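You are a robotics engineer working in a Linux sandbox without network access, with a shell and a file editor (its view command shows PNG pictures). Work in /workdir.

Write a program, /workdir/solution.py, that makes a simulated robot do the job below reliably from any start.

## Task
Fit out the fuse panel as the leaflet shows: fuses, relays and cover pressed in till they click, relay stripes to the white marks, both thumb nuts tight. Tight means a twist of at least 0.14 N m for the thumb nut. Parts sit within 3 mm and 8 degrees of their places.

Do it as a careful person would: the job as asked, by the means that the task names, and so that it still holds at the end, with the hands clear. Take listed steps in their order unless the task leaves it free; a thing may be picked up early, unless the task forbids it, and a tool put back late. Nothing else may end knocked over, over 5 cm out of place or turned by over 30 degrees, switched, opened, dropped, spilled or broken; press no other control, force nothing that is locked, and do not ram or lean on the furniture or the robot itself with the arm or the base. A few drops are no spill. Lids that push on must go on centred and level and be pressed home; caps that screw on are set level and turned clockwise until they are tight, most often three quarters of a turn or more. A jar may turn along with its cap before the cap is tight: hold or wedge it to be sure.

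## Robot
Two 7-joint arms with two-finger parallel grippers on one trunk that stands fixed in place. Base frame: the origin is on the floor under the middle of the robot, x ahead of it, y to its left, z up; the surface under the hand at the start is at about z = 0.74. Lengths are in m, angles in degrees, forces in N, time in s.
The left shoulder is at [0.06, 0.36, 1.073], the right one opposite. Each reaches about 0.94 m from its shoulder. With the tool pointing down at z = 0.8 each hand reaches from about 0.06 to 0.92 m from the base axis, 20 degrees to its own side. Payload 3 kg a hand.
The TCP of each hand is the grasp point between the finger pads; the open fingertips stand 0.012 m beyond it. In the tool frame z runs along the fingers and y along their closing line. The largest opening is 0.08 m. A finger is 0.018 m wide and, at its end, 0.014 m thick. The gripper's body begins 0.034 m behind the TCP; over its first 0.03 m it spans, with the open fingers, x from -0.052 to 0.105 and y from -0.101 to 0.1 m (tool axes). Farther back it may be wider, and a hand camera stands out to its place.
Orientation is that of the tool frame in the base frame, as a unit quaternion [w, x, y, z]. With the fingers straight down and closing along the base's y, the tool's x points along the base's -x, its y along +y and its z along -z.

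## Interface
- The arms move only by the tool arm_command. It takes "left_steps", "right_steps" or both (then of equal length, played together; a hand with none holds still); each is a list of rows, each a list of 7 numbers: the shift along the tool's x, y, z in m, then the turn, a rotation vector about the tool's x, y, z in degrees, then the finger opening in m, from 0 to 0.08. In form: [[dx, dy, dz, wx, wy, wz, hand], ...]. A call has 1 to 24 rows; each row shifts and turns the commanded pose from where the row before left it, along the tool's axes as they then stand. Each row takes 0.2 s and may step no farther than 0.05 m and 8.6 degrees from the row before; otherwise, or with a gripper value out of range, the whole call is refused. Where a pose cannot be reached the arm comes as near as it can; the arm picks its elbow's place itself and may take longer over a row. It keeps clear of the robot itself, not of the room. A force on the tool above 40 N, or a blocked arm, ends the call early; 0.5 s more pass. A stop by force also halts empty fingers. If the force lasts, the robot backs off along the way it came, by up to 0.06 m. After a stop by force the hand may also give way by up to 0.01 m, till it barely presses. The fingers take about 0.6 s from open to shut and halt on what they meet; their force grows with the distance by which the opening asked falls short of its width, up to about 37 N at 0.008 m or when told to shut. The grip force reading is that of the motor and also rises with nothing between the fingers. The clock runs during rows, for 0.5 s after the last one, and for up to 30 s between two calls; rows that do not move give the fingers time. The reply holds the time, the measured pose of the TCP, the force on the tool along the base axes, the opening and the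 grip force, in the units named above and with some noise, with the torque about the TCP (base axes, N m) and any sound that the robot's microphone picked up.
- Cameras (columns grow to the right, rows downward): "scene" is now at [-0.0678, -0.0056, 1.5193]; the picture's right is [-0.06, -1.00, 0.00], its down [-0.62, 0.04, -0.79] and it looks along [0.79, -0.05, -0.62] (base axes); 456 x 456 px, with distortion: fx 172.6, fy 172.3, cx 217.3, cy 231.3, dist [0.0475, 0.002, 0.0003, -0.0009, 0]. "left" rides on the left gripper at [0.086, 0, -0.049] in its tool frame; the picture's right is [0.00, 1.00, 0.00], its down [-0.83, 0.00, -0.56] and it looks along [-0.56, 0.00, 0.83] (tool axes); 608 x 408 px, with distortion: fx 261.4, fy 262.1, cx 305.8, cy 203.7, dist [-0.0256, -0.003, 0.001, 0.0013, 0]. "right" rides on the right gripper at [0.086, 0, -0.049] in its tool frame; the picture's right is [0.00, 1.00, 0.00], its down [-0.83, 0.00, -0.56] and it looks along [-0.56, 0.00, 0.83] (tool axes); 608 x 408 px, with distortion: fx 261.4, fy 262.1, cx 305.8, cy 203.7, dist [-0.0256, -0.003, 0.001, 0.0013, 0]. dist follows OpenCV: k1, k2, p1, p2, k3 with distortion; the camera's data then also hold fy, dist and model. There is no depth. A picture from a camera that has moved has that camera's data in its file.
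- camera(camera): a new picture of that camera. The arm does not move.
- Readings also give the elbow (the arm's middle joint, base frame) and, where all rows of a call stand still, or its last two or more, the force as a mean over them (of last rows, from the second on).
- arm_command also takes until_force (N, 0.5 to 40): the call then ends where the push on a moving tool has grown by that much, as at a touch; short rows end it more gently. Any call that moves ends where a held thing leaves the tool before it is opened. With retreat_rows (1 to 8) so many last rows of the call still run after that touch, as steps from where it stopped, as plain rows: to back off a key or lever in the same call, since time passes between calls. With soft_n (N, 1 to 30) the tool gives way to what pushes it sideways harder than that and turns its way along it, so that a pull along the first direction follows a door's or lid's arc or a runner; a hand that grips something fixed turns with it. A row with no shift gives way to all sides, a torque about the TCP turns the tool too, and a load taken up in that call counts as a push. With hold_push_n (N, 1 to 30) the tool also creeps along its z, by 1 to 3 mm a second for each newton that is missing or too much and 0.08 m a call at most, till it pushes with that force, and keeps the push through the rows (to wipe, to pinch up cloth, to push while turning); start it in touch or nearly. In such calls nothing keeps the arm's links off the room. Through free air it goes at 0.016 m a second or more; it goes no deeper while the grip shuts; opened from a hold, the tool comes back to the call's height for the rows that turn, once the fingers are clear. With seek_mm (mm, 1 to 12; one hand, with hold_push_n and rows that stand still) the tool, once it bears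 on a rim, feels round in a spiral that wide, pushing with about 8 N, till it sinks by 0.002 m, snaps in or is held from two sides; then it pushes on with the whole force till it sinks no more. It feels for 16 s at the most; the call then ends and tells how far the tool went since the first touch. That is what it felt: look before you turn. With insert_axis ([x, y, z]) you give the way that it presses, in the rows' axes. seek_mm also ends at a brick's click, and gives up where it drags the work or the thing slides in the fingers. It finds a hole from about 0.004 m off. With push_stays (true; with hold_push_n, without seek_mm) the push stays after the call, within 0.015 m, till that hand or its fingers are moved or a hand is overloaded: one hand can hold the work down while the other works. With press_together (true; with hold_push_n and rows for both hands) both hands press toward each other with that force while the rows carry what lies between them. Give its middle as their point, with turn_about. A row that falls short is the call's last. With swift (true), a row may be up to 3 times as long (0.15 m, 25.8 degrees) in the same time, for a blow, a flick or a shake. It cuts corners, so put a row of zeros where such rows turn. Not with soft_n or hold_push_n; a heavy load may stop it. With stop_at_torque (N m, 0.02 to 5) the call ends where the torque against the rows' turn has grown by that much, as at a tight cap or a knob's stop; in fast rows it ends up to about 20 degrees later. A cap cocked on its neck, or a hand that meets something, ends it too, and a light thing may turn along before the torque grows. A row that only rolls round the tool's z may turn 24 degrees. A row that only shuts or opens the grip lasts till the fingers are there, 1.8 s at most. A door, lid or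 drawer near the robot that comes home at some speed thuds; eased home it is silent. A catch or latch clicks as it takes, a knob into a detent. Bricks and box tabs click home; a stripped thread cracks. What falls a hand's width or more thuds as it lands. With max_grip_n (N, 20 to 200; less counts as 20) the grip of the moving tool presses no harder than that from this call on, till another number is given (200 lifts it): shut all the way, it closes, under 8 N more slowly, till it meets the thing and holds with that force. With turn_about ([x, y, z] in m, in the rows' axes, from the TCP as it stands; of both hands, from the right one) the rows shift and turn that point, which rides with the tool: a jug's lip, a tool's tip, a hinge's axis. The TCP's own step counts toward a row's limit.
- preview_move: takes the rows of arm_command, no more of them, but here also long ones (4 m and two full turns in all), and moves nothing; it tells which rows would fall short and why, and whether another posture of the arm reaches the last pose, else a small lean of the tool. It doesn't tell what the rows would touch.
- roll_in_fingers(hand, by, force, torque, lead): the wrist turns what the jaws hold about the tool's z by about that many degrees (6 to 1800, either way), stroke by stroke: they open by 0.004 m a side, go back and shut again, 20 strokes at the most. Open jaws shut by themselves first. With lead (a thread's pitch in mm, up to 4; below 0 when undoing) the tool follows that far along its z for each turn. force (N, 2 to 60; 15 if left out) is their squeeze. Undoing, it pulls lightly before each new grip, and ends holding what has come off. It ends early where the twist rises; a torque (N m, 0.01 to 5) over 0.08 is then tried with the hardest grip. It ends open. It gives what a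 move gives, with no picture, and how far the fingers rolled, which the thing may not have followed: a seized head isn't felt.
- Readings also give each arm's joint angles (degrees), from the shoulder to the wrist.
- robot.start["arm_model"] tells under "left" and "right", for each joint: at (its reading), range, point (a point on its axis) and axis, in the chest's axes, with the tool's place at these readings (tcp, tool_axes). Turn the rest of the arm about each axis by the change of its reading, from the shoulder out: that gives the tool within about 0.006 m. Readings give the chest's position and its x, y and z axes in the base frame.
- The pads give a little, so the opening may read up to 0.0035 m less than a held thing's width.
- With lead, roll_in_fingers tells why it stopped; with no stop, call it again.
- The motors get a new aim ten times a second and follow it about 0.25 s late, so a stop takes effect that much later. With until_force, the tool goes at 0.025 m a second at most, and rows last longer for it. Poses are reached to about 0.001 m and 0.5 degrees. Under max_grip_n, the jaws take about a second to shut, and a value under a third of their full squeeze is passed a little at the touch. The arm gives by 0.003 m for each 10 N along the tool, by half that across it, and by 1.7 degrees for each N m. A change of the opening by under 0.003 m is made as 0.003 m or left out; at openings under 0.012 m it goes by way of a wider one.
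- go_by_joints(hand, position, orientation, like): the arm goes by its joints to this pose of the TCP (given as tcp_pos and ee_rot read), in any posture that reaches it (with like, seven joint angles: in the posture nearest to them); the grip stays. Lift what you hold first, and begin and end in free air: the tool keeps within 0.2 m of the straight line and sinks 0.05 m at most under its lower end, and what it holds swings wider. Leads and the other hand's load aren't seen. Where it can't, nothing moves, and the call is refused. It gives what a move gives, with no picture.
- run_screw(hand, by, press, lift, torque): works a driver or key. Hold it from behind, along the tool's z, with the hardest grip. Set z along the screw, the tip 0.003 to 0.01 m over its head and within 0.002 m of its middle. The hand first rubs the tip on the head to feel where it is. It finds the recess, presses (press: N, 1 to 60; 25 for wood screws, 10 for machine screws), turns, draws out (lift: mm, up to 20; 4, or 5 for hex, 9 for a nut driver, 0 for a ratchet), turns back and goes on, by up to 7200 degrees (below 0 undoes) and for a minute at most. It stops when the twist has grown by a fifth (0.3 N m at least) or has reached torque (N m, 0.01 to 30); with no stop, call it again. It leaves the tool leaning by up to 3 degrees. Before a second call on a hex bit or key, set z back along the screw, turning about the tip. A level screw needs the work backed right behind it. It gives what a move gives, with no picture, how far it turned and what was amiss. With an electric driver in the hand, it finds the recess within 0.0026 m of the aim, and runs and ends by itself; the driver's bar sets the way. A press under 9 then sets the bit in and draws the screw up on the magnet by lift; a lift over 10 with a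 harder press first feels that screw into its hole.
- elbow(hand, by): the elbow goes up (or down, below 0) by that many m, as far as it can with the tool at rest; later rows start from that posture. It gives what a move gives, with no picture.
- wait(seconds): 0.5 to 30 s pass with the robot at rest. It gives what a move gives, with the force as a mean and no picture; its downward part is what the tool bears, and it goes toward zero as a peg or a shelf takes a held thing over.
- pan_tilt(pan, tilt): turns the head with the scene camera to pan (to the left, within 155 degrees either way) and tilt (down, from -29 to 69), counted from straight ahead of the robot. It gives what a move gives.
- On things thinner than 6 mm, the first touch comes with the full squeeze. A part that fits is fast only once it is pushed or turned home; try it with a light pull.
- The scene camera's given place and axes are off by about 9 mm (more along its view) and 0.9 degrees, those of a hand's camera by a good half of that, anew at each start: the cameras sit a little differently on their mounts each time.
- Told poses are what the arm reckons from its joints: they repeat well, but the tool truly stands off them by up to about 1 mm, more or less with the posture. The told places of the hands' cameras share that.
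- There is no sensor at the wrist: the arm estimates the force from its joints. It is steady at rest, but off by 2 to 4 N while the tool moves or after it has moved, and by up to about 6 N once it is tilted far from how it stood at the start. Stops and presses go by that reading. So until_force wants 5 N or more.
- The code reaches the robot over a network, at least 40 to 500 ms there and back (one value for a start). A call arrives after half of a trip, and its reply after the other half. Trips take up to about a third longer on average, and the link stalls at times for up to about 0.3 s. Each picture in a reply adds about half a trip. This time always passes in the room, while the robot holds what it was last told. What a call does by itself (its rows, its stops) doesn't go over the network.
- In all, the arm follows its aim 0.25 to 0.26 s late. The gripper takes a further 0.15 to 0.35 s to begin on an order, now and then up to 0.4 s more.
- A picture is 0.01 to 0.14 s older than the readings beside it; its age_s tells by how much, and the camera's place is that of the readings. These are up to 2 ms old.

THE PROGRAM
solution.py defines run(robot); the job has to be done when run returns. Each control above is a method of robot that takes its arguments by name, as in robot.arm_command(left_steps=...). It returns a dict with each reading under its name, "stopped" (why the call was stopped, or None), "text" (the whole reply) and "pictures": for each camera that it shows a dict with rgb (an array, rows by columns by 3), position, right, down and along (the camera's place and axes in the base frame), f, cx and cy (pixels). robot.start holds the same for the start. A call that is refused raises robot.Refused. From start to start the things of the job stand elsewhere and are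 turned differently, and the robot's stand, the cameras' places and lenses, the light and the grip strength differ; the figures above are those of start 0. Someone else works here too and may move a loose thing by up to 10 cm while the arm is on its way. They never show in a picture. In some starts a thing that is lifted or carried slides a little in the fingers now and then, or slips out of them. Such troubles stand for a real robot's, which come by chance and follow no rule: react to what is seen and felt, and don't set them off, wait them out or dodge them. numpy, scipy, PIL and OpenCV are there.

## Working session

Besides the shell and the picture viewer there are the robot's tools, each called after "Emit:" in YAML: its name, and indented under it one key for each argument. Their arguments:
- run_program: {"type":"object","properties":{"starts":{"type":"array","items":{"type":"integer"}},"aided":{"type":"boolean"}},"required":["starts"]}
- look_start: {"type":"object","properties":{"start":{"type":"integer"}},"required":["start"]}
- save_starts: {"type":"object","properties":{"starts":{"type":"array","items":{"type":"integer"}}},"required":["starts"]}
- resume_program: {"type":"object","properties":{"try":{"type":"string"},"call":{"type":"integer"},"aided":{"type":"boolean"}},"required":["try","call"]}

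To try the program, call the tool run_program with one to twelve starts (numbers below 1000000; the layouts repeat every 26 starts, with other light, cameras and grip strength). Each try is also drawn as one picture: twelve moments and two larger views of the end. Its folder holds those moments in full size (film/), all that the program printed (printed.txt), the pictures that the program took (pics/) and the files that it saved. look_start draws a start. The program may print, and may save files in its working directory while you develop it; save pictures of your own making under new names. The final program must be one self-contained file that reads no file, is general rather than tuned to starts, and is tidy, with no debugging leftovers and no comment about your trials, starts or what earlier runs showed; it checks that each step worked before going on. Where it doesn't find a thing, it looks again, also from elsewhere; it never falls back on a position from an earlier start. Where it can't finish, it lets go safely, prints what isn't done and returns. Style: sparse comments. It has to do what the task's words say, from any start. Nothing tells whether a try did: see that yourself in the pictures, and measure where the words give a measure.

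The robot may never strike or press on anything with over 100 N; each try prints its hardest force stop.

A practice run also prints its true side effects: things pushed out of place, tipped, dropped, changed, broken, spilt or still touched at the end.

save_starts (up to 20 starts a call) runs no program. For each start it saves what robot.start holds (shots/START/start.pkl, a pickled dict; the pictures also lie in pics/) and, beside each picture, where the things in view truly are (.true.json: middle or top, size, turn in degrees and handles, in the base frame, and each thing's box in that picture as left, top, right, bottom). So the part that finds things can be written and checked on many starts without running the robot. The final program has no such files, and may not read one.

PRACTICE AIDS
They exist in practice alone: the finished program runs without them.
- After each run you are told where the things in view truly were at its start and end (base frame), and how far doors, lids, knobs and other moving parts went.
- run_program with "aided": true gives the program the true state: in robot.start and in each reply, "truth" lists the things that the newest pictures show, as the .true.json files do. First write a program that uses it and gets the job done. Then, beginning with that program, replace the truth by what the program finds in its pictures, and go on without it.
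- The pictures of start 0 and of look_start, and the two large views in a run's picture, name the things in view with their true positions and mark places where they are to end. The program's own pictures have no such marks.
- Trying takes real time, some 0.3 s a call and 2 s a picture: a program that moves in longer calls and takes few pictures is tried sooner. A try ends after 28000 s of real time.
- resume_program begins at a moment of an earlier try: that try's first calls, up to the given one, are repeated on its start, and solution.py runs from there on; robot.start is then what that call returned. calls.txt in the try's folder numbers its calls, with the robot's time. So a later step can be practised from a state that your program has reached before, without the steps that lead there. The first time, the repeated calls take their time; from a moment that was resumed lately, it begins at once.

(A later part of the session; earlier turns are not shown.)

```bash
cd /workdir; ls; wc -l src/*.py; cat dev/build.sh; cat src/g_job.py
```

```text
dev
pics
runs
shots
solution.py
src
start0
tmp
   95 src/a_head.py
  141 src/b_arm.py
  229 src/c_shapes.py
  350 src/d_view.py
  234 src/e_find.py
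  262 src/f_plan.py
  385 src/g_job.py
 1696 total
cd /workdir; cat src/*.py dev/hooks.py dev/log.py > solution.py; python3 -m pyflakes solution.py 2>/dev/null | head; python3 -c "import solution"


# ---------------------------------------------------------------- the job

TABLE = 0.74
CRUISE = 0.88
MEETING = np.array([0.48, 0, 0.87])
# Camera shots for the left arm, mirrored for the right: x, y, distance, yaw, pitch.
WIDE_SHOTS = [[(0.54, 0.14, 0.36, 0, -20), (0.62, 0.42, 0.36, 0, -20), (0.76, 0.27, 0.33, -90, -25)],
              [(0.42, 0.12, 0.32, -40, -15), (0.50, 0.45, 0.34, 30, -15), (0.80, 0.42, 0.32, -20, -10)],
              [(0.40, 0.30, 0.34, -90, -25), (0.66, 0.55, 0.34, 60, -15), (0.78, 0.10, 0.32, -70, -20)]]
PANEL_SHOTS = [(0.26, -100, 8), (0.28, -150, -30), (0.26, 10, 8)]
NUDGES = np.array([(0, 0, 0), (0, 0, 0), (1.2, 0, 0), (-1.2, 0, 0), (0, 1.2, 0), (0, -1.2, 0)]) * MM


class Job:
    def __init__(self, robot):
        state = dict(robot.start)
        self.arms = [Arm(robot, side, state) for side in ('left', 'right')]
        self.bench = Bench(None, TABLE)
        self.planner = Planner(self.bench, self.arms)
        self.todo, self.failed_grips, self.surveys = list(SEATS), [], 0

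    def other(self, arm):
        return self.arms[arm is self.arms[0]]

    # -------- moving

    def travel(self, arm, goal):
        """Through free air, by way of greater heights and the parking place if need be."""
        def lifted(pose, level):
            return shift(max(level - spot(pose)[2], 0) * Z) @ pose

        distance, angle = apart(arm.pose, goal)
        if distance < 0.03 and angle < 12:
            return self.go(arm, goal)
        for start, end, detour in ((0, 0, 0), (CRUISE, 0, 0), (0, CRUISE, 0), (CRUISE, CRUISE, 0),
                                   (CRUISE, CRUISE + 0.06, 0), (CRUISE, CRUISE, 1), (CRUISE + 0.06, CRUISE + 0.06, 1)):
            first, stops = lifted(arm.pose, start), [self.parking(arm)] * detour + [lifted(goal, end)]
            postures, strain = arm.chain.solve(np.array(stops))
            setting_out = arm.chain.descend(first[None], arm.joints[None], 8)[0]
            if np.isfinite(strain).all() and self.planner.clear_swing(arm, np.vstack([setting_out, postures])):
                self.go(arm, first)
                if all(arm.swing(stop, posture) for stop, posture in zip(stops, postures)):
                    return self.go(arm, goal)
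                self.check_load(arm)
        raise Setback('no free way for the arm')

    def go(self, arm, goal):
        stopped = apart(arm.pose, goal)[0] > 2 * MM and arm.move(goal)
        self.check_load(arm)
        if stopped:
            raise Setback('the hand met something on its way')

    def check_load(self, arm):
        if arm.load and not arm.holds():
            self.bench.loose.append(Part(arm.load.kind, shift([*spot(arm.pose)[:2], self.bench.table])))
            arm.load = None
            raise Setback('it slipped out of the fingers')

    @staticmethod
    def parking(arm):
        return shift([0.42, 0.42 * arm.sign, 1.02]) @ downward()

    def park(self, arm):
        if apart(arm.pose, self.parking(arm))[0] > 0.01:
            self.travel(arm, self.parking(arm))

    def bring(self, arm, goal):
        self.park(self.other(arm))
        self.travel(arm, goal)

    # -------- looking

    def shoot(self, shots):
        """Pictures from those of the shots (point, distance, yaw, pitch) that the arms can get to."""
        views = []
        for arm in self.arms:
            for point, distance, yaw, pitch in shots(arm.sign):
                with contextlib.suppress(Setback):
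                    self.bring(arm, aimed(arm, np.array(point), distance, yaw * arm.sign, pitch))
                    views.append(arm.look())
        return views

    def survey(self):
        """Look the table over, from other places each time, and take stock."""
        bench, shots = self.bench, WIDE_SHOTS[self.surveys % len(WIDE_SHOTS)]
        self.surveys += 1
        if bench.panel is not None and shots is not WIDE_SHOTS[0]:
            shots = shots + WIDE_SHOTS[0]
        for arm in self.arms:
            arm.grip(0.08)
        views = self.shoot(lambda side: [((x, y * side, TABLE), *rest) for x, y, *rest in shots])
        panel = bench.panel
        if panel is None:
            for arm in self.arms:
                arm.camera.balance(views)
            panel, clarity = Overhead(views, TABLE, 0.005).locate(PANEL.pieces[:2], 0, span(40, 2.5))
            if clarity < 0.3:
                raise Setback('the panel was not found')
        views += self.shoot(lambda side: [(carry(panel, [0.05, -0.03, 0.02]), *shot) for shot in PANEL_SHOTS])
        if bench.panel is None:
            bench.panel = calibrate(views, panel)
            bench.table = bench.panel[2, 3]
        bench.find_stands(views)
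        bench.take_stock(views, [seat.kind for seat in self.todo])

    def inspect(self, part):
        """A close look from two sides; the part as it is found there or nearby, else None."""
        bench, kind = self.bench, part.kind
        bench.loose.remove(part)
        for _ in range(3):
            distance = 0.25 if kind is FUSE_COVER or part.merit == 0 else 0.175
            arm, poses = self.planner.lookouts(spot(part.pose), distance)
            views = []
            for pose in poses:
                self.bring(arm, pose)
                if arm.width < 0.07:
                    arm.grip(0.08)
                views.append(arm.look())
            seen = bench.identify(views, kind, part.pose)
            if seen.merit < kind.sure or bench.known(seen):
                overhead = Overhead(views, bench.table, centre=spot(part.pose), half=(0.2, 0.2))
                seen = max((thing for thing in bench.search(views, overhead, kind, 1) if not bench.known(thing)),
                           key=lambda thing: thing.merit, default=seen)
                if seen.merit < kind.sure or bench.known(seen):
                    return None
            if part.merit and apart(seen.pose, part.pose)[0] < 0.025:
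                bench.loose.append(seen)
                return seen
            part = seen

    def find(self, kind):
        for surveys in range(4):
            for part in sorted(self.bench.of_kind(kind), key=lambda part: -part.merit):
                with contextlib.suppress(Setback):
                    if seen := self.inspect(part):
                        return seen
            if surveys < 3:
                self.survey()
        raise LookupError

    def measure(self, arm):
        """See how the load sits in the fingers."""
        view = arm.look()
        self.check_load(arm)
        seen = find_held(view, arm.load, Boxes())
        if seen.merit > 0.1:
            arm.load = seen
        return view

    # -------- handling

    def pick(self, part, seat=None):
        bench = self.bench
        grasp = self.planner.grasp(part, seat, self.failed_grips)
        if grasp is None:
            raise Setback('there is no room to grip it')
        arm, tool = grasp.arm, grasp.tool
        self.failed_grips.append(tool)
        self.bring(arm, tool @ shift(-HOVER * Z))
        arm.grip(grasp.opening)
        seen = follow(arm.look(), part, bench.fixtures())
        if seen is None:
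            raise Setback('it has moved')
        tool = shift(spot(seen.pose) - spot(part.pose)) @ tool
        self.go(arm, tool @ shift(-0.025 * Z))
        if not arm.move(tool, step=0.004, until_force=8):
            arm.move(tool)
        if apart(arm.pose, tool)[0] > 4 * MM:
            self.go(arm, tool @ shift(-HOVER * Z))
            raise Setback('the fingers met something on their way down')
        held = shift((spot(inverse(arm.pose) @ tool)) * [1, 0, 1]) @ grasp.load.pose
        arm.grip(0, max_grip_n=200)
        if not 0.6 * grasp.load.width < arm.width < grasp.load.width + 5 * MM:
            arm.grip(grasp.opening)
            self.go(arm, tool @ shift(-HOVER * Z))
            raise Setback('the jaws missed it')
        bench.loose.remove(part)
        arm.load = Part(part.kind, held, width=arm.width + MM)
        self.go(arm, shift(0.035 * Z) @ arm.pose @ shift(-0.02 * Z))
        self.failed_grips.pop()
        return arm

    def release(self, arm, clearance, height=0.05):
        width, arm.load = arm.load.width, None
        arm.grip(width + clearance)
        arm.rise(height)

    def lay_down(self, arm):
        tool = self.planner.siding(arm)
        self.bring(arm, shift(0.05 * Z) @ tool)
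        self.go(arm, shift(0.012 * Z) @ tool)
        arm.move(tool, step=0.003, until_force=7)
        part = Part(arm.load.kind, arm.pose @ arm.load.pose, Bench.SURE)
        self.bench.loose.append(part)
        self.release(arm, 0.02)
        return part

    def hand_over(self, giver):
        """The two hands meet in a V with the load at its foot; the other one takes the head."""
        taker, relative = self.other(giver), handover(giver.load)
        spread = degrees_from(relative[2, 2])
        stance = turn(X, -giver.sign * (spread / 2 - 4)) @ downward(-90 * giver.sign)
        self.bring(giver, shift(MEETING + (spread - 98) * 0.8 * MM * Z) @ stance)
        self.measure(giver)
        relative = handover(giver.load)
        if relative is None:
            return giver
        goal, load = giver.pose @ relative, giver.load
        taker.grip(load.width + 0.018)
        self.travel(taker, goal @ shift(-0.07 * Z))
        try:
            self.go(taker, goal @ shift(-0.018 * Z))
            taker.move(goal, step=0.004, until_force=8)
            self.check_load(giver)
            if apart(taker.pose, goal)[0] > 3 * MM:
                raise Setback('the hands did not meet')
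            held = inverse(taker.pose) @ giver.pose @ load.pose
            taker.grip(0, max_grip_n=200)
            if abs(taker.width + MM - load.width) > 4 * MM:
                raise Setback('the other hand missed it')
        except Setback:
            taker.grip(load.width + 0.018)
            taker.move(goal @ shift(-0.08 * Z))
            raise
        held[1, 3] = 0
        giver.load, taker.load = None, Part(load.kind, held, width=taker.width + MM)
        giver.grip(load.width + 0.016)
        giver.move(giver.pose @ shift(-0.08 * Z))
        self.park(giver)
        self.measure(taker)
        return taker

    # -------- fitting

    def offer(self, arm, seat, within):
        """Lower the load onto its seat till it touches within that height of home; the tool's pose at home."""
        bench = self.bench
        for nudge in NUDGES:
            seating = self.planner.seating(arm, arm.load, seat)
            if seating is None:
                raise Setback('it sits badly in the fingers')
            self.bring(arm, shift((seat.entry + 0.014) * Z) @ seating @ inverse(arm.load.pose))
            view = self.measure(arm)
            offset = panel_offset(view, bench.panel, bench.fixtures() + arm.load.boxes.at(view.tool))
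            if apart(seating, shift(spot(seating) - spot(arm.pose @ arm.load.pose)) @ arm.pose @ arm.load.pose)[1] > 15:
                continue
            home = shift(offset + nudge) @ seating @ inverse(arm.load.pose)
            arm.settle(shift((seat.entry + 0.004) * Z) @ home)
            arm.move(shift(-MM * Z) @ home, step=0.003, until_force=7)
            self.check_load(arm)
            if spot(arm.pose)[2] - spot(home)[2] < within:
                return home
            arm.rise(0.015)
        raise Setback('it did not go onto its seat')

    @staticmethod
    def push(arm, force):
        """Press straight down with that force; the height at which the hand ends."""
        arm.rise(-0.004 - 0.7 * MM * force, step=0.002, until_force=force)
        return spot(arm.pose)[2]

    def prod(self, arm, seat, force):
        """Press on the part with shut fingertips; how far it stands over its place."""
        top = self.bench.panel @ seat.pose @ shift(-seat.kind.half[2] * Z)
        tool = shift(spot(top) + 0.012 * Z) @ downward(heading(-arm.pose[:3, 0]))
        arm.grip(0)
        self.go(arm, shift((seat.proud + 0.014) * Z) @ tool)
        arm.move(shift(-0.02 * Z) @ tool, step=0.003, until_force=force)
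        height = spot(arm.pose)[2] - spot(tool)[2]
        arm.rise(0.05)
        return height

    def press_in(self, arm, seat):
        clicks = arm.clicks
        self.offer(arm, seat, 8 * MM)
        for force in (20, 28, 35):
            if arm.clicks == clicks:
                self.push(arm, force)
        self.release(arm, 0.009)
        if arm.clicks == clicks and self.prod(arm, seat, 35) > 1.5 * MM and arm.clicks == clicks:
            raise Setback('it did not click')

    def lay_link(self, arm, seat):
        self.offer(arm, seat, 8.5 * MM)
        self.release(arm, 0.012, 0.035)
        if abs(self.prod(arm, seat, 8)) > 1.8 * MM:
            raise Setback('it does not lie flat on its studs')

    def start_thread(self, arm, seat):
        """Turn the nut onto its stud, and try it with a light pull; where the stud's axis is."""
        for _ in range(3):
            self.offer(arm, seat, 9.5 * MM)
            centre = spot(arm.load.pose)
            axis = carry(arm.pose, centre)
            arm.roll(min(arm.free_roll(arm.joints)[1], 270), 12, hold_push_n=5, turn_about=(centre * [1, 1, 0]).tolist())
            self.check_load(arm)
            start = arm.pose
            arm.rise(0.009, step=0.002, until_force=7)
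            if spot(arm.pose)[2] - spot(start)[2] < 5 * MM:
                return axis
        raise Setback('the thread did not take')

    def screw_on(self, arm, seat):
        axis = self.start_thread(arm, seat)
        width, arm.load = arm.load.width, None
        centre = np.r_[axis[:2], spot(self.bench.panel @ seat.pose)[2] + 7 * MM]
        snug = False
        for _ in range(14):
            arm.grip(width + 0.008)
            arm.roll(-min(arm.free_roll(arm.joints)[0], 280), 22)
            arm.settle(shift(centre) @ downward(heading(-arm.pose[:3, 0])))
            arm.grip(0, max_grip_n=200 if snug else 26)
            if abs(arm.width + MM - width) > 4 * MM:
                break
            if not snug:
                snug = arm.roll(min(arm.free_roll(arm.joints)[1], 280), 14, stop_at_torque=0.22)
            elif arm.roll(60, 2.5, stop_at_torque=0.25):
                arm.grip(width + 0.008)
                arm.rise(0.04)
                if abs(self.prod(arm, seat, 7)) < 2 * MM:
                    return
                snug = False
            else:
                snug = False
        arm.grip(width + 0.008)
        raise Setback('it did not screw down tight')

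    def fit(self, seat):
        planner, part = self.planner, self.find(seat.kind)
        if planner.grip_ease(part) < 0 and (blocker := planner.blocker(part)):
            self.put_aside(blocker)
            return False
        arm = self.pick(part, seat)
        if planner.seating(arm, arm.load, seat) is None and planner.can_finish(arm, arm.load, seat):
            arm = self.hand_over(arm)
        if planner.seating(arm, arm.load, seat) is None:
            self.lay_down(arm)
            return False
        {MAIN_LINK: self.lay_link, THUMB_NUT: self.screw_on}.get(seat.kind, self.press_in)(arm, seat)
        return True

    def put_aside(self, part):
        if part := self.inspect(part):
            self.lay_down(self.pick(part))

    def stand_down(self):
        """Put down what is held and take the hands away."""
        for arm in sorted(self.arms, key=lambda arm: arm.load is not None):
            with contextlib.suppress(Setback):
                self.check_load(arm)
                if arm.load:
                    self.lay_down(arm)
            with contextlib.suppress(Setback):
                self.park(arm)

    def persist(self, step, attempts):
        """Try the step till it reports success."""
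        for _ in range(attempts):
            try:
                if step() is not False:
                    return True
            except Setback:
                self.stand_down()
        return False

    def carry_out(self):
        if not self.persist(self.survey, 3):
            return
        for part in list(self.bench.loose):
            if part in self.bench.loose and self.planner.crowded(part):
                self.persist(lambda: self.put_aside(part), 1)
        while self.todo and self.persist(lambda: self.fit(self.todo[0]), 10):
            seat = self.todo.pop(0)
            self.bench.fitted.append(Part(seat.kind, self.bench.panel @ seat.pose))
            self.failed_grips = []


def run(robot):
    job = Job(robot)
    with contextlib.suppress(LookupError):
        job.carry_out()
    job.stand_down()
    print('Not done: ' + ', '.join(seat.name for seat in job.todo) if job.todo else 'The panel is fitted out.')
```

```bash
cd /workdir; cat src/a_head.py src/b_arm.py src/c_shapes.py
```

```text
"""Fit out the fuse panel: four relays, eight fuses, the main link with its thumb nuts, the cover.

The hand cameras are calibrated on the panel's lettering, and known shapes are matched to their
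pictures to find every part. A relay or fuse is picked up as it lies and passed to the other hand,
which takes it by the head and presses it in.
"""
import collections
import contextlib
import copy
import itertools

import cv2
import numpy as np
from scipy.optimize import least_squares
from scipy.spatial.transform import Rotation

MM = 0.001
X, Y, Z = np.eye(3)


class Setback(Exception):
    """A step did not work out."""


# ---------------------------------------------------------------- poses (4 x 4, also in stacks)

def frame(axes=np.eye(3), origin=(0, 0, 0)):
    axes, origin = np.asarray(axes, float), np.asarray(origin, float)
    pose = np.zeros(np.broadcast_shapes(axes.shape[:-2], origin.shape[:-1]) + (4, 4))
    pose[..., :3, :3], pose[..., :3, 3], pose[..., 3, 3] = axes, origin, 1
    return pose


def shift(offset):
    return frame(origin=offset)


def spin(vector):
    vector = np.asarray(vector, float)
    return frame(Rotation.from_rotvec(vector.reshape(-1, 3)).as_matrix().reshape(vector.shape + (3,)))


def turn(axis, degrees):
    return spin(np.radians(degrees)[..., None] * axis)


def inverse(pose):
    axes = np.swapaxes(pose[..., :3, :3], -1, -2)
    return frame(axes, -(axes @ pose[..., :3, 3:])[..., 0])


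def carry(pose, points):
    points = np.asarray(points, float)
    moved = points @ np.swapaxes(pose[..., :3, :3], -1, -2)
    return moved + (pose[..., :3, 3] if points.ndim == 1 else pose[..., None, :3, 3])


def spot(pose):
    return pose[..., :3, 3]


def rotation_vector(pose):
    return Rotation.from_matrix(pose[..., :3, :3]).as_rotvec()


def heading(vector):
    return np.degrees(np.arctan2(vector[..., 1], vector[..., 0]))


def length(vector):
    return np.linalg.norm(vector, axis=-1)


def unit(vector):
    return vector / np.maximum(length(vector), 1e-9)[..., None]


def apart(a, b):
    """Distance and angle between two poses."""
    cosine = ((a[..., :3, :3] * b[..., :3, :3]).sum((-1, -2)) - 1) / 2
    return length(spot(a) - spot(b)), np.degrees(np.arccos(np.clip(cosine, -1, 1)))


def downward(yaw=0.0, pitch=0.0):
    """Tool pointing down, its camera facing along yaw; pitch lowers the camera's side."""
    return turn(Z, yaw) @ turn(Y, 180 - np.asarray(pitch))


def grid(*ranges):
    return np.stack(np.meshgrid(*ranges, indexing='ij'), -1).reshape(-1, len(ranges)).astype(float)


def span(half, step):
    return np.arange(-(half // step), half // step + 1) * step


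# ---------------------------------------------------------------- arms

class Chain:
    """Joint model of one arm."""

    EASY = np.radians([10, 30, 0, 110, 0, 50, -45])
    STRAIN = np.array([0.3, 0, 1.0, 0, 0.25, 0, 0.02])

    def __init__(self, start, side):
        model = start['arm_model'][side]
        chest = frame(np.transpose(start['chest axes']), start['chest position'])
        self.zero = np.radians(model['at'])
        self.low, self.high = np.radians(np.array(model['range']) + [8, -8]).T
        self.low[3] = np.radians(40)
        self.axes = unit(np.array(model['axis'])) @ chest[:3, :3].T
        self.points = carry(chest, model['point'])
        self.tool = chest @ spin(rotation_vector(frame(np.transpose(model['tool_axes']))))
        self.tool[:3, 3] = carry(chest, model['tcp'])
        self.skew = np.cross(np.eye(3), self.axes[:, None])

    def forward(self, q):
        rotation, origin = np.eye(3), np.zeros((len(q), 3))
        axes, points = np.empty((2, len(q), 7, 3))
        angle = (q - self.zero)[..., None, None]
        steps = np.eye(3) + np.sin(angle) * self.skew + (1 - np.cos(angle)) * (self.skew @ self.skew)
        for i, point in enumerate(self.points):
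            axes[:, i], points[:, i] = rotation @ self.axes[i], rotation @ point + origin
            rotation = rotation @ steps[:, i]
            origin = points[:, i] - rotation @ point
        return frame(rotation, origin) @ self.tool, axes, points

    def descend(self, goals, q, rounds=40):
        for i in range(rounds):
            tool, axes, points = self.forward(q)
            miss = np.hstack([3 * (spot(goals) - spot(tool)), rotation_vector(goals @ inverse(tool))])
            slope = np.concatenate([3 * np.cross(axes, spot(tool)[:, None] - points), axes], -1)
            ease = self.STRAIN * (self.EASY - q)
            ease += 3 * (np.maximum(self.low + 0.45 - q, 0) - np.maximum(q - self.high + 0.45, 0))
            ease *= 0.3 * (i < rounds - 8)
            normal = np.swapaxes(slope, 1, 2) @ slope + 0.002 * np.eye(6)
            rest = miss[..., None] - np.swapaxes(slope, 1, 2) @ ease[..., None]
            step = ease + (slope @ np.linalg.solve(normal, rest))[..., 0]
            q = np.clip(q + step / np.maximum(1, np.abs(step).max(1, keepdims=True) / 0.4), self.low, self.high)
        distance, angle = apart(goals, self.forward(q)[0])
        cramp = np.maximum(0.45 - np.minimum(q - self.low, self.high - q), 0)
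        strain = (self.STRAIN * (q - self.EASY) ** 2 + 3 * cramp ** 2).sum(1)
        return q, np.where((distance < MM) & (angle < 0.5), strain, np.inf)

    def solve(self, goals):
        """The easiest posture for each goal and its strain, infinite where out of reach."""
        goals = goals.reshape(-1, 4, 4)
        seeds = np.tile(self.EASY, (len(goals), 2, 1))
        seeds[..., 6] = np.radians([-130, 40])
        q, strain = self.descend(np.repeat(goals, 2, 0), seeds.reshape(-1, 7))
        best = 2 * np.arange(len(goals)) + strain.reshape(-1, 2).argmin(1)
        return q[best], strain[best]


class Arm:
    def __init__(self, robot, side, state):
        self.robot, self.side, self.state = robot, side, state
        self.sign = 1 if side == 'left' else -1
        self.chain = Chain(robot.start, side)
        self.camera = Camera(robot.start['pictures'][side], self.pose)
        self.opening = min(self.width, 0.08)
        self.load, self.clicks = None, 0

    @property
    def pose(self):
        w, x, y, z = self.state[self.side + '_ee_rot']
        return frame(Rotation.from_quat([x, y, z, w]).as_matrix(), self.state[self.side + '_tcp_pos'])

    @property
    def joints(self):
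        return np.radians(self.state[self.side + '_joint angles'])

    @property
    def width(self):
        return self.state[self.side + '_grip_width']

    def free_roll(self, joints):
        """How many degrees the wrist can roll back and on, about the tool's z, from that posture."""
        tool, axes, _ = self.chain.forward(joints[None])
        room = np.degrees([joints[6] - self.chain.low[6], self.chain.high[6] - joints[6]]) - 15
        return room if axes[0, 6] @ tool[0, :3, 2] > 0 else room[::-1]

    def play(self, steps, **options):
        """Run steps in the tool's axes (m, degrees); returns why they stopped early, if they did."""
        rows = [[*map(float, step), float(self.opening)] for step in steps]
        for i in range(0, len(rows), 24):
            self.state.update(self.robot.arm_command(**{self.side + '_steps': rows[i:i + 24]}, **options))
            self.clicks += any(word in self.state['text'].partition('heard')[2] for word in ('snap', 'click'))
            if self.state['stopped']:
                break
        return self.state['stopped']

    def move(self, goal, step=0.03, rest=0, **options):
        """Straight to the goal; returns why it stopped early, if it did."""
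        way = inverse(self.pose) @ goal
        twist = rotation_vector(way)
        count = int(max(1, np.ceil(length(spot(way)) / step), np.ceil(np.degrees(length(twist)) / 8)))
        steps = [[*spin(twist * i / count)[:3, :3].T @ spot(way) / count, *np.degrees(twist) / count]
                 for i in range(count)]
        return self.play(steps + [np.zeros(6)] * rest, **options)

    def rise(self, height, **options):
        return self.move(shift(height * Z) @ self.pose, **options)

    def roll(self, degrees, step, **options):
        count = int(np.ceil(abs(degrees) / step))
        return self.play([[0, 0, 0, 0, 0, degrees / count]] * count, **options)

    def settle(self, goal, tolerance=0.4 * MM):
        for _ in range(3):
            distance, angle = apart(self.pose, goal)
            if distance < tolerance and angle < 0.6 or self.move(goal, rest=1):
                break
        if apart(self.pose, goal)[0] > 3 * MM:
            raise Setback('the hand did not get to its place')

    def swing(self, goal, posture):
        x, y, z, w = Rotation.from_matrix(goal[:3, :3]).as_quat().tolist()
        try:
            self.state.update(self.robot.go_by_joints(
                hand=self.side, position=spot(goal).tolist(), orientation=[w, x, y, z],
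                like=np.degrees(posture).tolist()))
        except self.robot.Refused:
            return False
        return not self.state['stopped']

    def grip(self, opening, **options):
        self.opening = min(opening, 0.08)
        self.play([np.zeros(6)], **options)

    def holds(self):
        return self.load is not None and abs(self.width + MM - self.load.width) < 4 * MM

    def look(self):
        self.play([np.zeros(6)])
        return View(self.robot.camera(camera=self.side)['pictures'][self.side], self.camera, self.width)

# ---------------------------------------------------------------- shapes

class Boxes:
    """A set of oriented boxes."""

    def __init__(self, poses=(), halves=()):
        self.poses, self.halves = np.reshape(poses, (-1, 4, 4)), np.reshape(halves, (-1, 1, 3))
        self.back = inverse(self.poses)

    def __add__(self, other):
        return Boxes(np.vstack([self.poses, other.poses]), np.vstack([self.halves, other.halves]))

    def at(self, pose):
        return Boxes(pose @ self.poses, self.halves)

    def near(self, point, radius):
        keep = self.distances(point)[:, 0] < radius
        return Boxes(self.poses[keep], self.halves[keep])

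    @staticmethod
    def outside(points, half):
        x, y, z = np.moveaxis(np.abs(points) - half, -1, 0)
        beyond = np.sqrt(np.maximum(x, 0) ** 2 + np.maximum(y, 0) ** 2 + np.maximum(z, 0) ** 2)
        return beyond + np.minimum(np.maximum(np.maximum(x, y), z), 0)

    def distances(self, points):
        return self.outside(carry(self.back, np.reshape(points, (-1, 3))), self.halves)

    def gaps(self, poses, cloud, limit=0.05):
        """For each pose of a cloud of points, its least distance to the boxes, up to the limit."""
        gaps, middle = np.full(len(poses), limit), cloud.mean(0)
        nearby = self.distances(carry(poses, middle)) < length(cloud - middle).max() + limit
        for back, half, near in zip(self.back, self.halves, nearby):
            gaps[near] = np.minimum(gaps[near], self.outside(carry(back @ poses[near], cloud), half).min(1))
        return gaps

    def clearance(self, points):
        return self.distances(points).min(0, initial=1.0).reshape(np.shape(points)[:-1])

    def hide(self, points, eyes):
        """For each box, which of the points it hides from the eyes."""
        origin = carry(self.back, points)
        ray = carry(self.back, np.reshape(eyes, (-1, 3))) - origin + 1e-12
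        first, second = (-self.halves - origin) / ray, (self.halves - origin) / ray
        enter, leave = np.minimum(first, second).max(-1), np.maximum(first, second).min(-1)
        return (enter < leave) & (leave > 0) & (enter < 1)

    def corners(self):
        return carry(self.poses, grid(*[[-1, 1]] * 3) * self.halves)

    def skin(self, pitch):
        """Points along the boxes' edges and over their far faces."""
        clouds = []
        for pose, half in zip(self.poses, self.halves[:, 0]):
            points = grid(*[np.linspace(-1, 1, int(np.ceil(2 * h / pitch)) + 1) for h in half])
            clouds.append(carry(pose, points[((np.abs(points) == 1).sum(1) > 1) | (points[:, 2] == 1)] * half))
        return np.vstack(clouds)


class Piece:
    """A box or upright cylinder, in mm, with rounded edges and the paint that it shows."""

    def __init__(self, xs, ys, zs, paint=None, radius=0.0, sides=4):
        low, high = np.sort([xs, ys, zs]).T * MM
        self.centre, self.half = (low + high) / 2, (high - low) / 2
        self.paint, self.radius, self.sides = paint, radius * MM, sides

    def edges(self, pitch):
        """Rows of point, normal of one face, normal of the other face, length stood for."""
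        half = self.half - self.radius
        angle = (np.arange(self.sides) + 0.5) * 2 * np.pi / self.sides
        ring = np.c_[np.cos(angle), np.sin(angle), 0 * angle] * half / np.cos(np.pi / self.sides)
        normals = unit(np.cross(np.roll(ring, -1, 0) - ring, Z))
        rows = []
        for i, corner in enumerate(ring):
            lines = [(corner - half * Z, corner + half * Z, normals[i], normals[i - 1])]
            lines += [(corner + half * up, ring[(i + 1) % self.sides] + half * up, normals[i], up) for up in (Z, -Z)]
            for a, b, one, other in lines:
                count = int(np.ceil(length(b - a) / pitch)) if length(b - a) > 1.2 * MM else 0
                rows += [[*self.centre + a + (b - a) * (k + 0.5) / count, *one, *other, length(b - a) / count]
                         for k in range(count)]
        return np.array(rows)

    def faces(self):
        """Rows of point, normal, area stood for."""
        rows = []
        for axis, side in itertools.product(range(3), (1, -1)):
            normal, across = side * np.eye(3)[axis], np.delete(np.eye(3) * self.half, axis, 0)
            area = 4 * length(across).prod()
            if self.paint and length(across).min() > MM and (self.sides == 4 or axis == 2):
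                spots = grid(*[[-0.6, 0, 0.6] if length(a) > 6 * MM else [-0.4, 0.4] for a in across]) @ across
                rows += [[*self.centre + normal * self.half + p, *normal, area / len(spots)] for p in spots]
        return np.reshape(rows, (-1, 7))


class Shape:
    """Pieces that make a thing; the first is its body."""

    def __init__(self, *pieces, pitch=4.0):
        self.pieces = pieces
        self.boxes = boxes_of(pieces)
        edges = [p.edges(pitch * MM) for p in pieces]
        self.owner = np.repeat(np.arange(len(pieces)), [len(e) for e in edges])
        self.points, self.one, self.other, size = np.split(np.vstack(edges), [3, 6, 9], 1)
        self.size, self.radius = size[:, 0], np.array([p.radius for p in pieces])[self.owner]
        self.corners = self.boxes.corners().reshape(-1, 3)
        faces = [p.faces() for p in pieces]
        self.face_owner = np.repeat(np.arange(len(pieces)), [len(f) for f in faces])
        self.face_points, self.face_normals, self.areas = np.split(np.vstack(faces), [3, 6], 1)
        self.paints = np.array([p.paint or '' for p in pieces])

    def surface(self, poses, eye):
        """Visible face samples of all poses: pose index, sample index, point, area as seen."""
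        eyes = carry(inverse(poses), eye)
        facing = (unit(eyes[:, None] - self.face_points) * self.face_normals).sum(-1)
        k, f = np.nonzero(facing > 0.15)
        shown = ~self.boxes.hide(self.face_points[f] + 0.02 * MM * self.face_normals[f], eyes[k]).any(0)
        k, f = k[shown], f[shown]
        return k, f, carry(poses, self.face_points)[k, f], self.areas[f, 0] * facing[k, f]

    def outline(self, poses, eye):
        """Visible contour samples of all poses: pose index, sample index, point, outward normal."""
        eyes = carry(inverse(poses), eye)
        rays = eyes[:, None] - self.points
        k, e = np.nonzero((rays * self.one).sum(-1) * (rays * self.other).sum(-1) < 0)
        normal = unit(np.cross(np.cross(self.one[e], self.other[e]), rays[k, e]))
        normal *= np.sign((normal * (self.one + self.other)[e]).sum(-1, keepdims=True))
        point = self.points[e] + self.radius[e, None] * normal
        hidden = self.boxes.hide(point + 0.3 * MM * (normal + unit(rays[k, e])), eyes[k])
        hidden[self.owner[e], np.arange(len(e))] = False
        k, e, point, normal = (a[~hidden.any(0)] for a in (k, e, point, normal))
        axes = poses[k, :3, :3]
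        return k, e, (axes @ point[..., None])[..., 0] + spot(poses)[k], (axes @ normal[..., None])[..., 0]


def about(centre, size):
    return centre - size / 2, centre + size / 2


def pads(opening):
    """The finger pads, by their outer, lower and far edges; the inner ones are grooved."""
    inner = opening / MM / 2
    shape = Shape(*[Piece((-8.75, 8.75), (s * inner, s * (inner + 9.3)), (-5.4, 9.6), 'black') for s in (1, -1)],
                  pitch=1.5)
    x, y, z = np.abs(shape.points.T) / MM - [[0], [inner], [0]]
    shape.size *= (x > 8.7) & ((y > 2) & (y < 8) | (y > 9.2) & (z < 7))
    return shape


def boxes_of(pieces):
    return Boxes([shift(p.centre) for p in pieces], [p.half for p in pieces])


def finger_boxes(opening, layers=((9, 0, 14, -5.5, 10), (9.5, 8, 19, -12, -5.5), (10, 12, 25, -19, -12),
                                  (11, 3, 27, -34, -19))):
    return boxes_of([Piece((-x, x), side * (opening / MM / 2 + np.array([a, b])), (top, bottom))
                     for side in (1, -1) for x, a, b, top, bottom in layers])


def cable(width, course):
    """Boxes along a course of x, y and height, in mm."""
    starts, ends = np.array(course[:-1]) * MM, np.array(course[1:]) * MM
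    poses = shift((starts + ends) / 2 * [1, 1, 0]) @ turn(Z, heading(ends - starts))
    return Boxes(poses, np.c_[length(ends - starts) / 2, np.full(len(ends), width * MM / 2), (starts + ends)[:, 2] / 2])


def finger_tips(opening):
    return finger_boxes(opening, [(9, 0, 14, 11.9, 12)])


HAND = boxes_of([Piece((-32, 32), (-101, 101), (-105, -34)), Piece((-52, -32), (-12, 12), (-66, -34)),
                 Piece((32, 105), (-25, 25), (-80, -34))])
WRIST = boxes_of([Piece((-55, 55), (-55, 55), (-280, -105))])

# The panel's frame: on the table under the middle of the fuse block, x away from the robot.
PLATE_TOP = 18
FUSE_SLOTS = [(0, 77 - 22 * i) for i in range(8)]
RELAY_SOCKETS = [(77.2, 77.7 - 50 * i) for i in range(4)]
STUDS = [(8.8, -142.2), (60.8, -142.2)]
PANEL = Shape(
    Piece((-46, 109.5), (-169.5, 109), (0, PLATE_TOP), 'slate'), Piece((-8, 78), (-156.5, -128), (18, 28), 'red'),
    Piece((-19, 19), (-92, 92), (18, 32)),
    *[Piece(about(x, 30), about(y, 30), (18, 30)) for x, y in RELAY_SOCKETS],
    *[Piece(about(x, 6), about(y, 6), (28, 40)) for x, y in STUDS],
    *[Piece(about(x, 21), ys, (0, 5)) for x in (-22, 84) for ys in ((109, 126), (-187, -169))],
    Piece((139, 168), (93, 132), (0, 16)))
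LOOM = (cable(11, [(153.5, 93, 10), (154, 0, 9), (152, -45, 8), (143, -90, 8)])
        + cable(7, [(145, -90, 8), (135, -123, 10), (124, -139, 12), (110, -143, 12)])
        + cable(6, [(139, -85, 8), (128, -103, 11), (110, -111, 12)])
        + cable(34, [(110, 15, 11), (132, 13, 11)]) + cable(22, [(132, 11, 8), (148, -6, 8)]))
# Lettering on the plate: centre of its ink, half height and half width of a window around it.
LABELS = np.array(
    [(-34.8, y, 8, 11) for y in (76.75, 54.85, 32.55, 10.75, -10.95, -33.45, -55.2, -77.45)]
    + [(52.75, 77.9, 7, 20), (52.45, 27.8, 7, 20), (52.45, -22.45, 7, 17), (52.45, -73.0, 7, 20),
       (-24.6, -141.75, 6, 23.5)]) * MM
LABEL_SPOTS = np.c_[LABELS[:, :2], np.full(len(LABELS), PLATE_TOP * MM)]


# Parts have their origin in the body's middle and z pointing the way they go in.
def fuse_shape(colour):
    return Shape(Piece((-4, 4), (-14, 14), (-11, 11), colour, 1.5),
                 Piece((-4.5, 4.5), (-14.5, 14.5), (-11, -8), colour, 0.9),
                 *[Piece((-0.5, 0.5), about(y, 7.5), (11, 22.7)) for y in (8.4, -8.4)])


def relay_shape(colour):
    blades = [Piece(about(x, 1), about(y, 6.3), (12, 23.7), 'blade') for x, y in ((7, 0), (-7, 6), (-7, -6))]
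    return Shape(Piece((-13, 13), (-13, 13), (-12, 12), colour, 2.2), *blades,
                 Piece((7, 11), (-11, 11), (-12.1, -12), 'white'))


def hole(x, diameter, z):
    return Piece(about(x, diameter), about(0, diameter), about(z, 0.1), sides=8)


NUT = Shape(Piece((-10.2, 10.2), (-10.2, 10.2), (-4.5, 4.5), 'brass', 0.6, 20),
            Piece((-7, 7), (-7, 7), (4.5, 8.5), sides=12), hole(0, 6.6, -4.55))
LINK = Shape(Piece((-38, 38), (-10, 10), (-1.4, 1.4), 'copper'), hole(26, 7.5, -1.45), hole(-26, 7.5, -1.45))
COVER = Shape(Piece((-96.5, 96.5), (-22.5, 22.5), (-20, 20), 'glass'), pitch=8)
FUSE_RACK = Shape(Piece((-56, 56), (-82, 82), (0, 4), 'wood'),
                  *[Piece(about(x, 39), (-79, 79), (4, 18)) for x in (32, -32)], pitch=12)
RELAY_RACK = Shape(Piece((-56, 56), (-55, 55), (0, 4), 'wood'),
                   *[Piece(about(x, 31), about(y, 30), (4, 17)) for x, y in grid([-32, 32], [-30, 30])], pitch=10)
LINK_REST = Shape(Piece((-50, 50), (-16, 16), (0, 4), 'wood'), Piece((-47, 47), (-7, 7), (4, 14)), pitch=8)

SLOPE = turn(Y, 31)
LEAFLET = boxes_of([Piece((-2, 30), (-211, 211), (0, 315))]).at(SLOPE) + boxes_of(
    [Piece((x, 198), (-211, 211), (0, z)) for x, z in ((0, 8), (60, 100), (120, 200))])
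```

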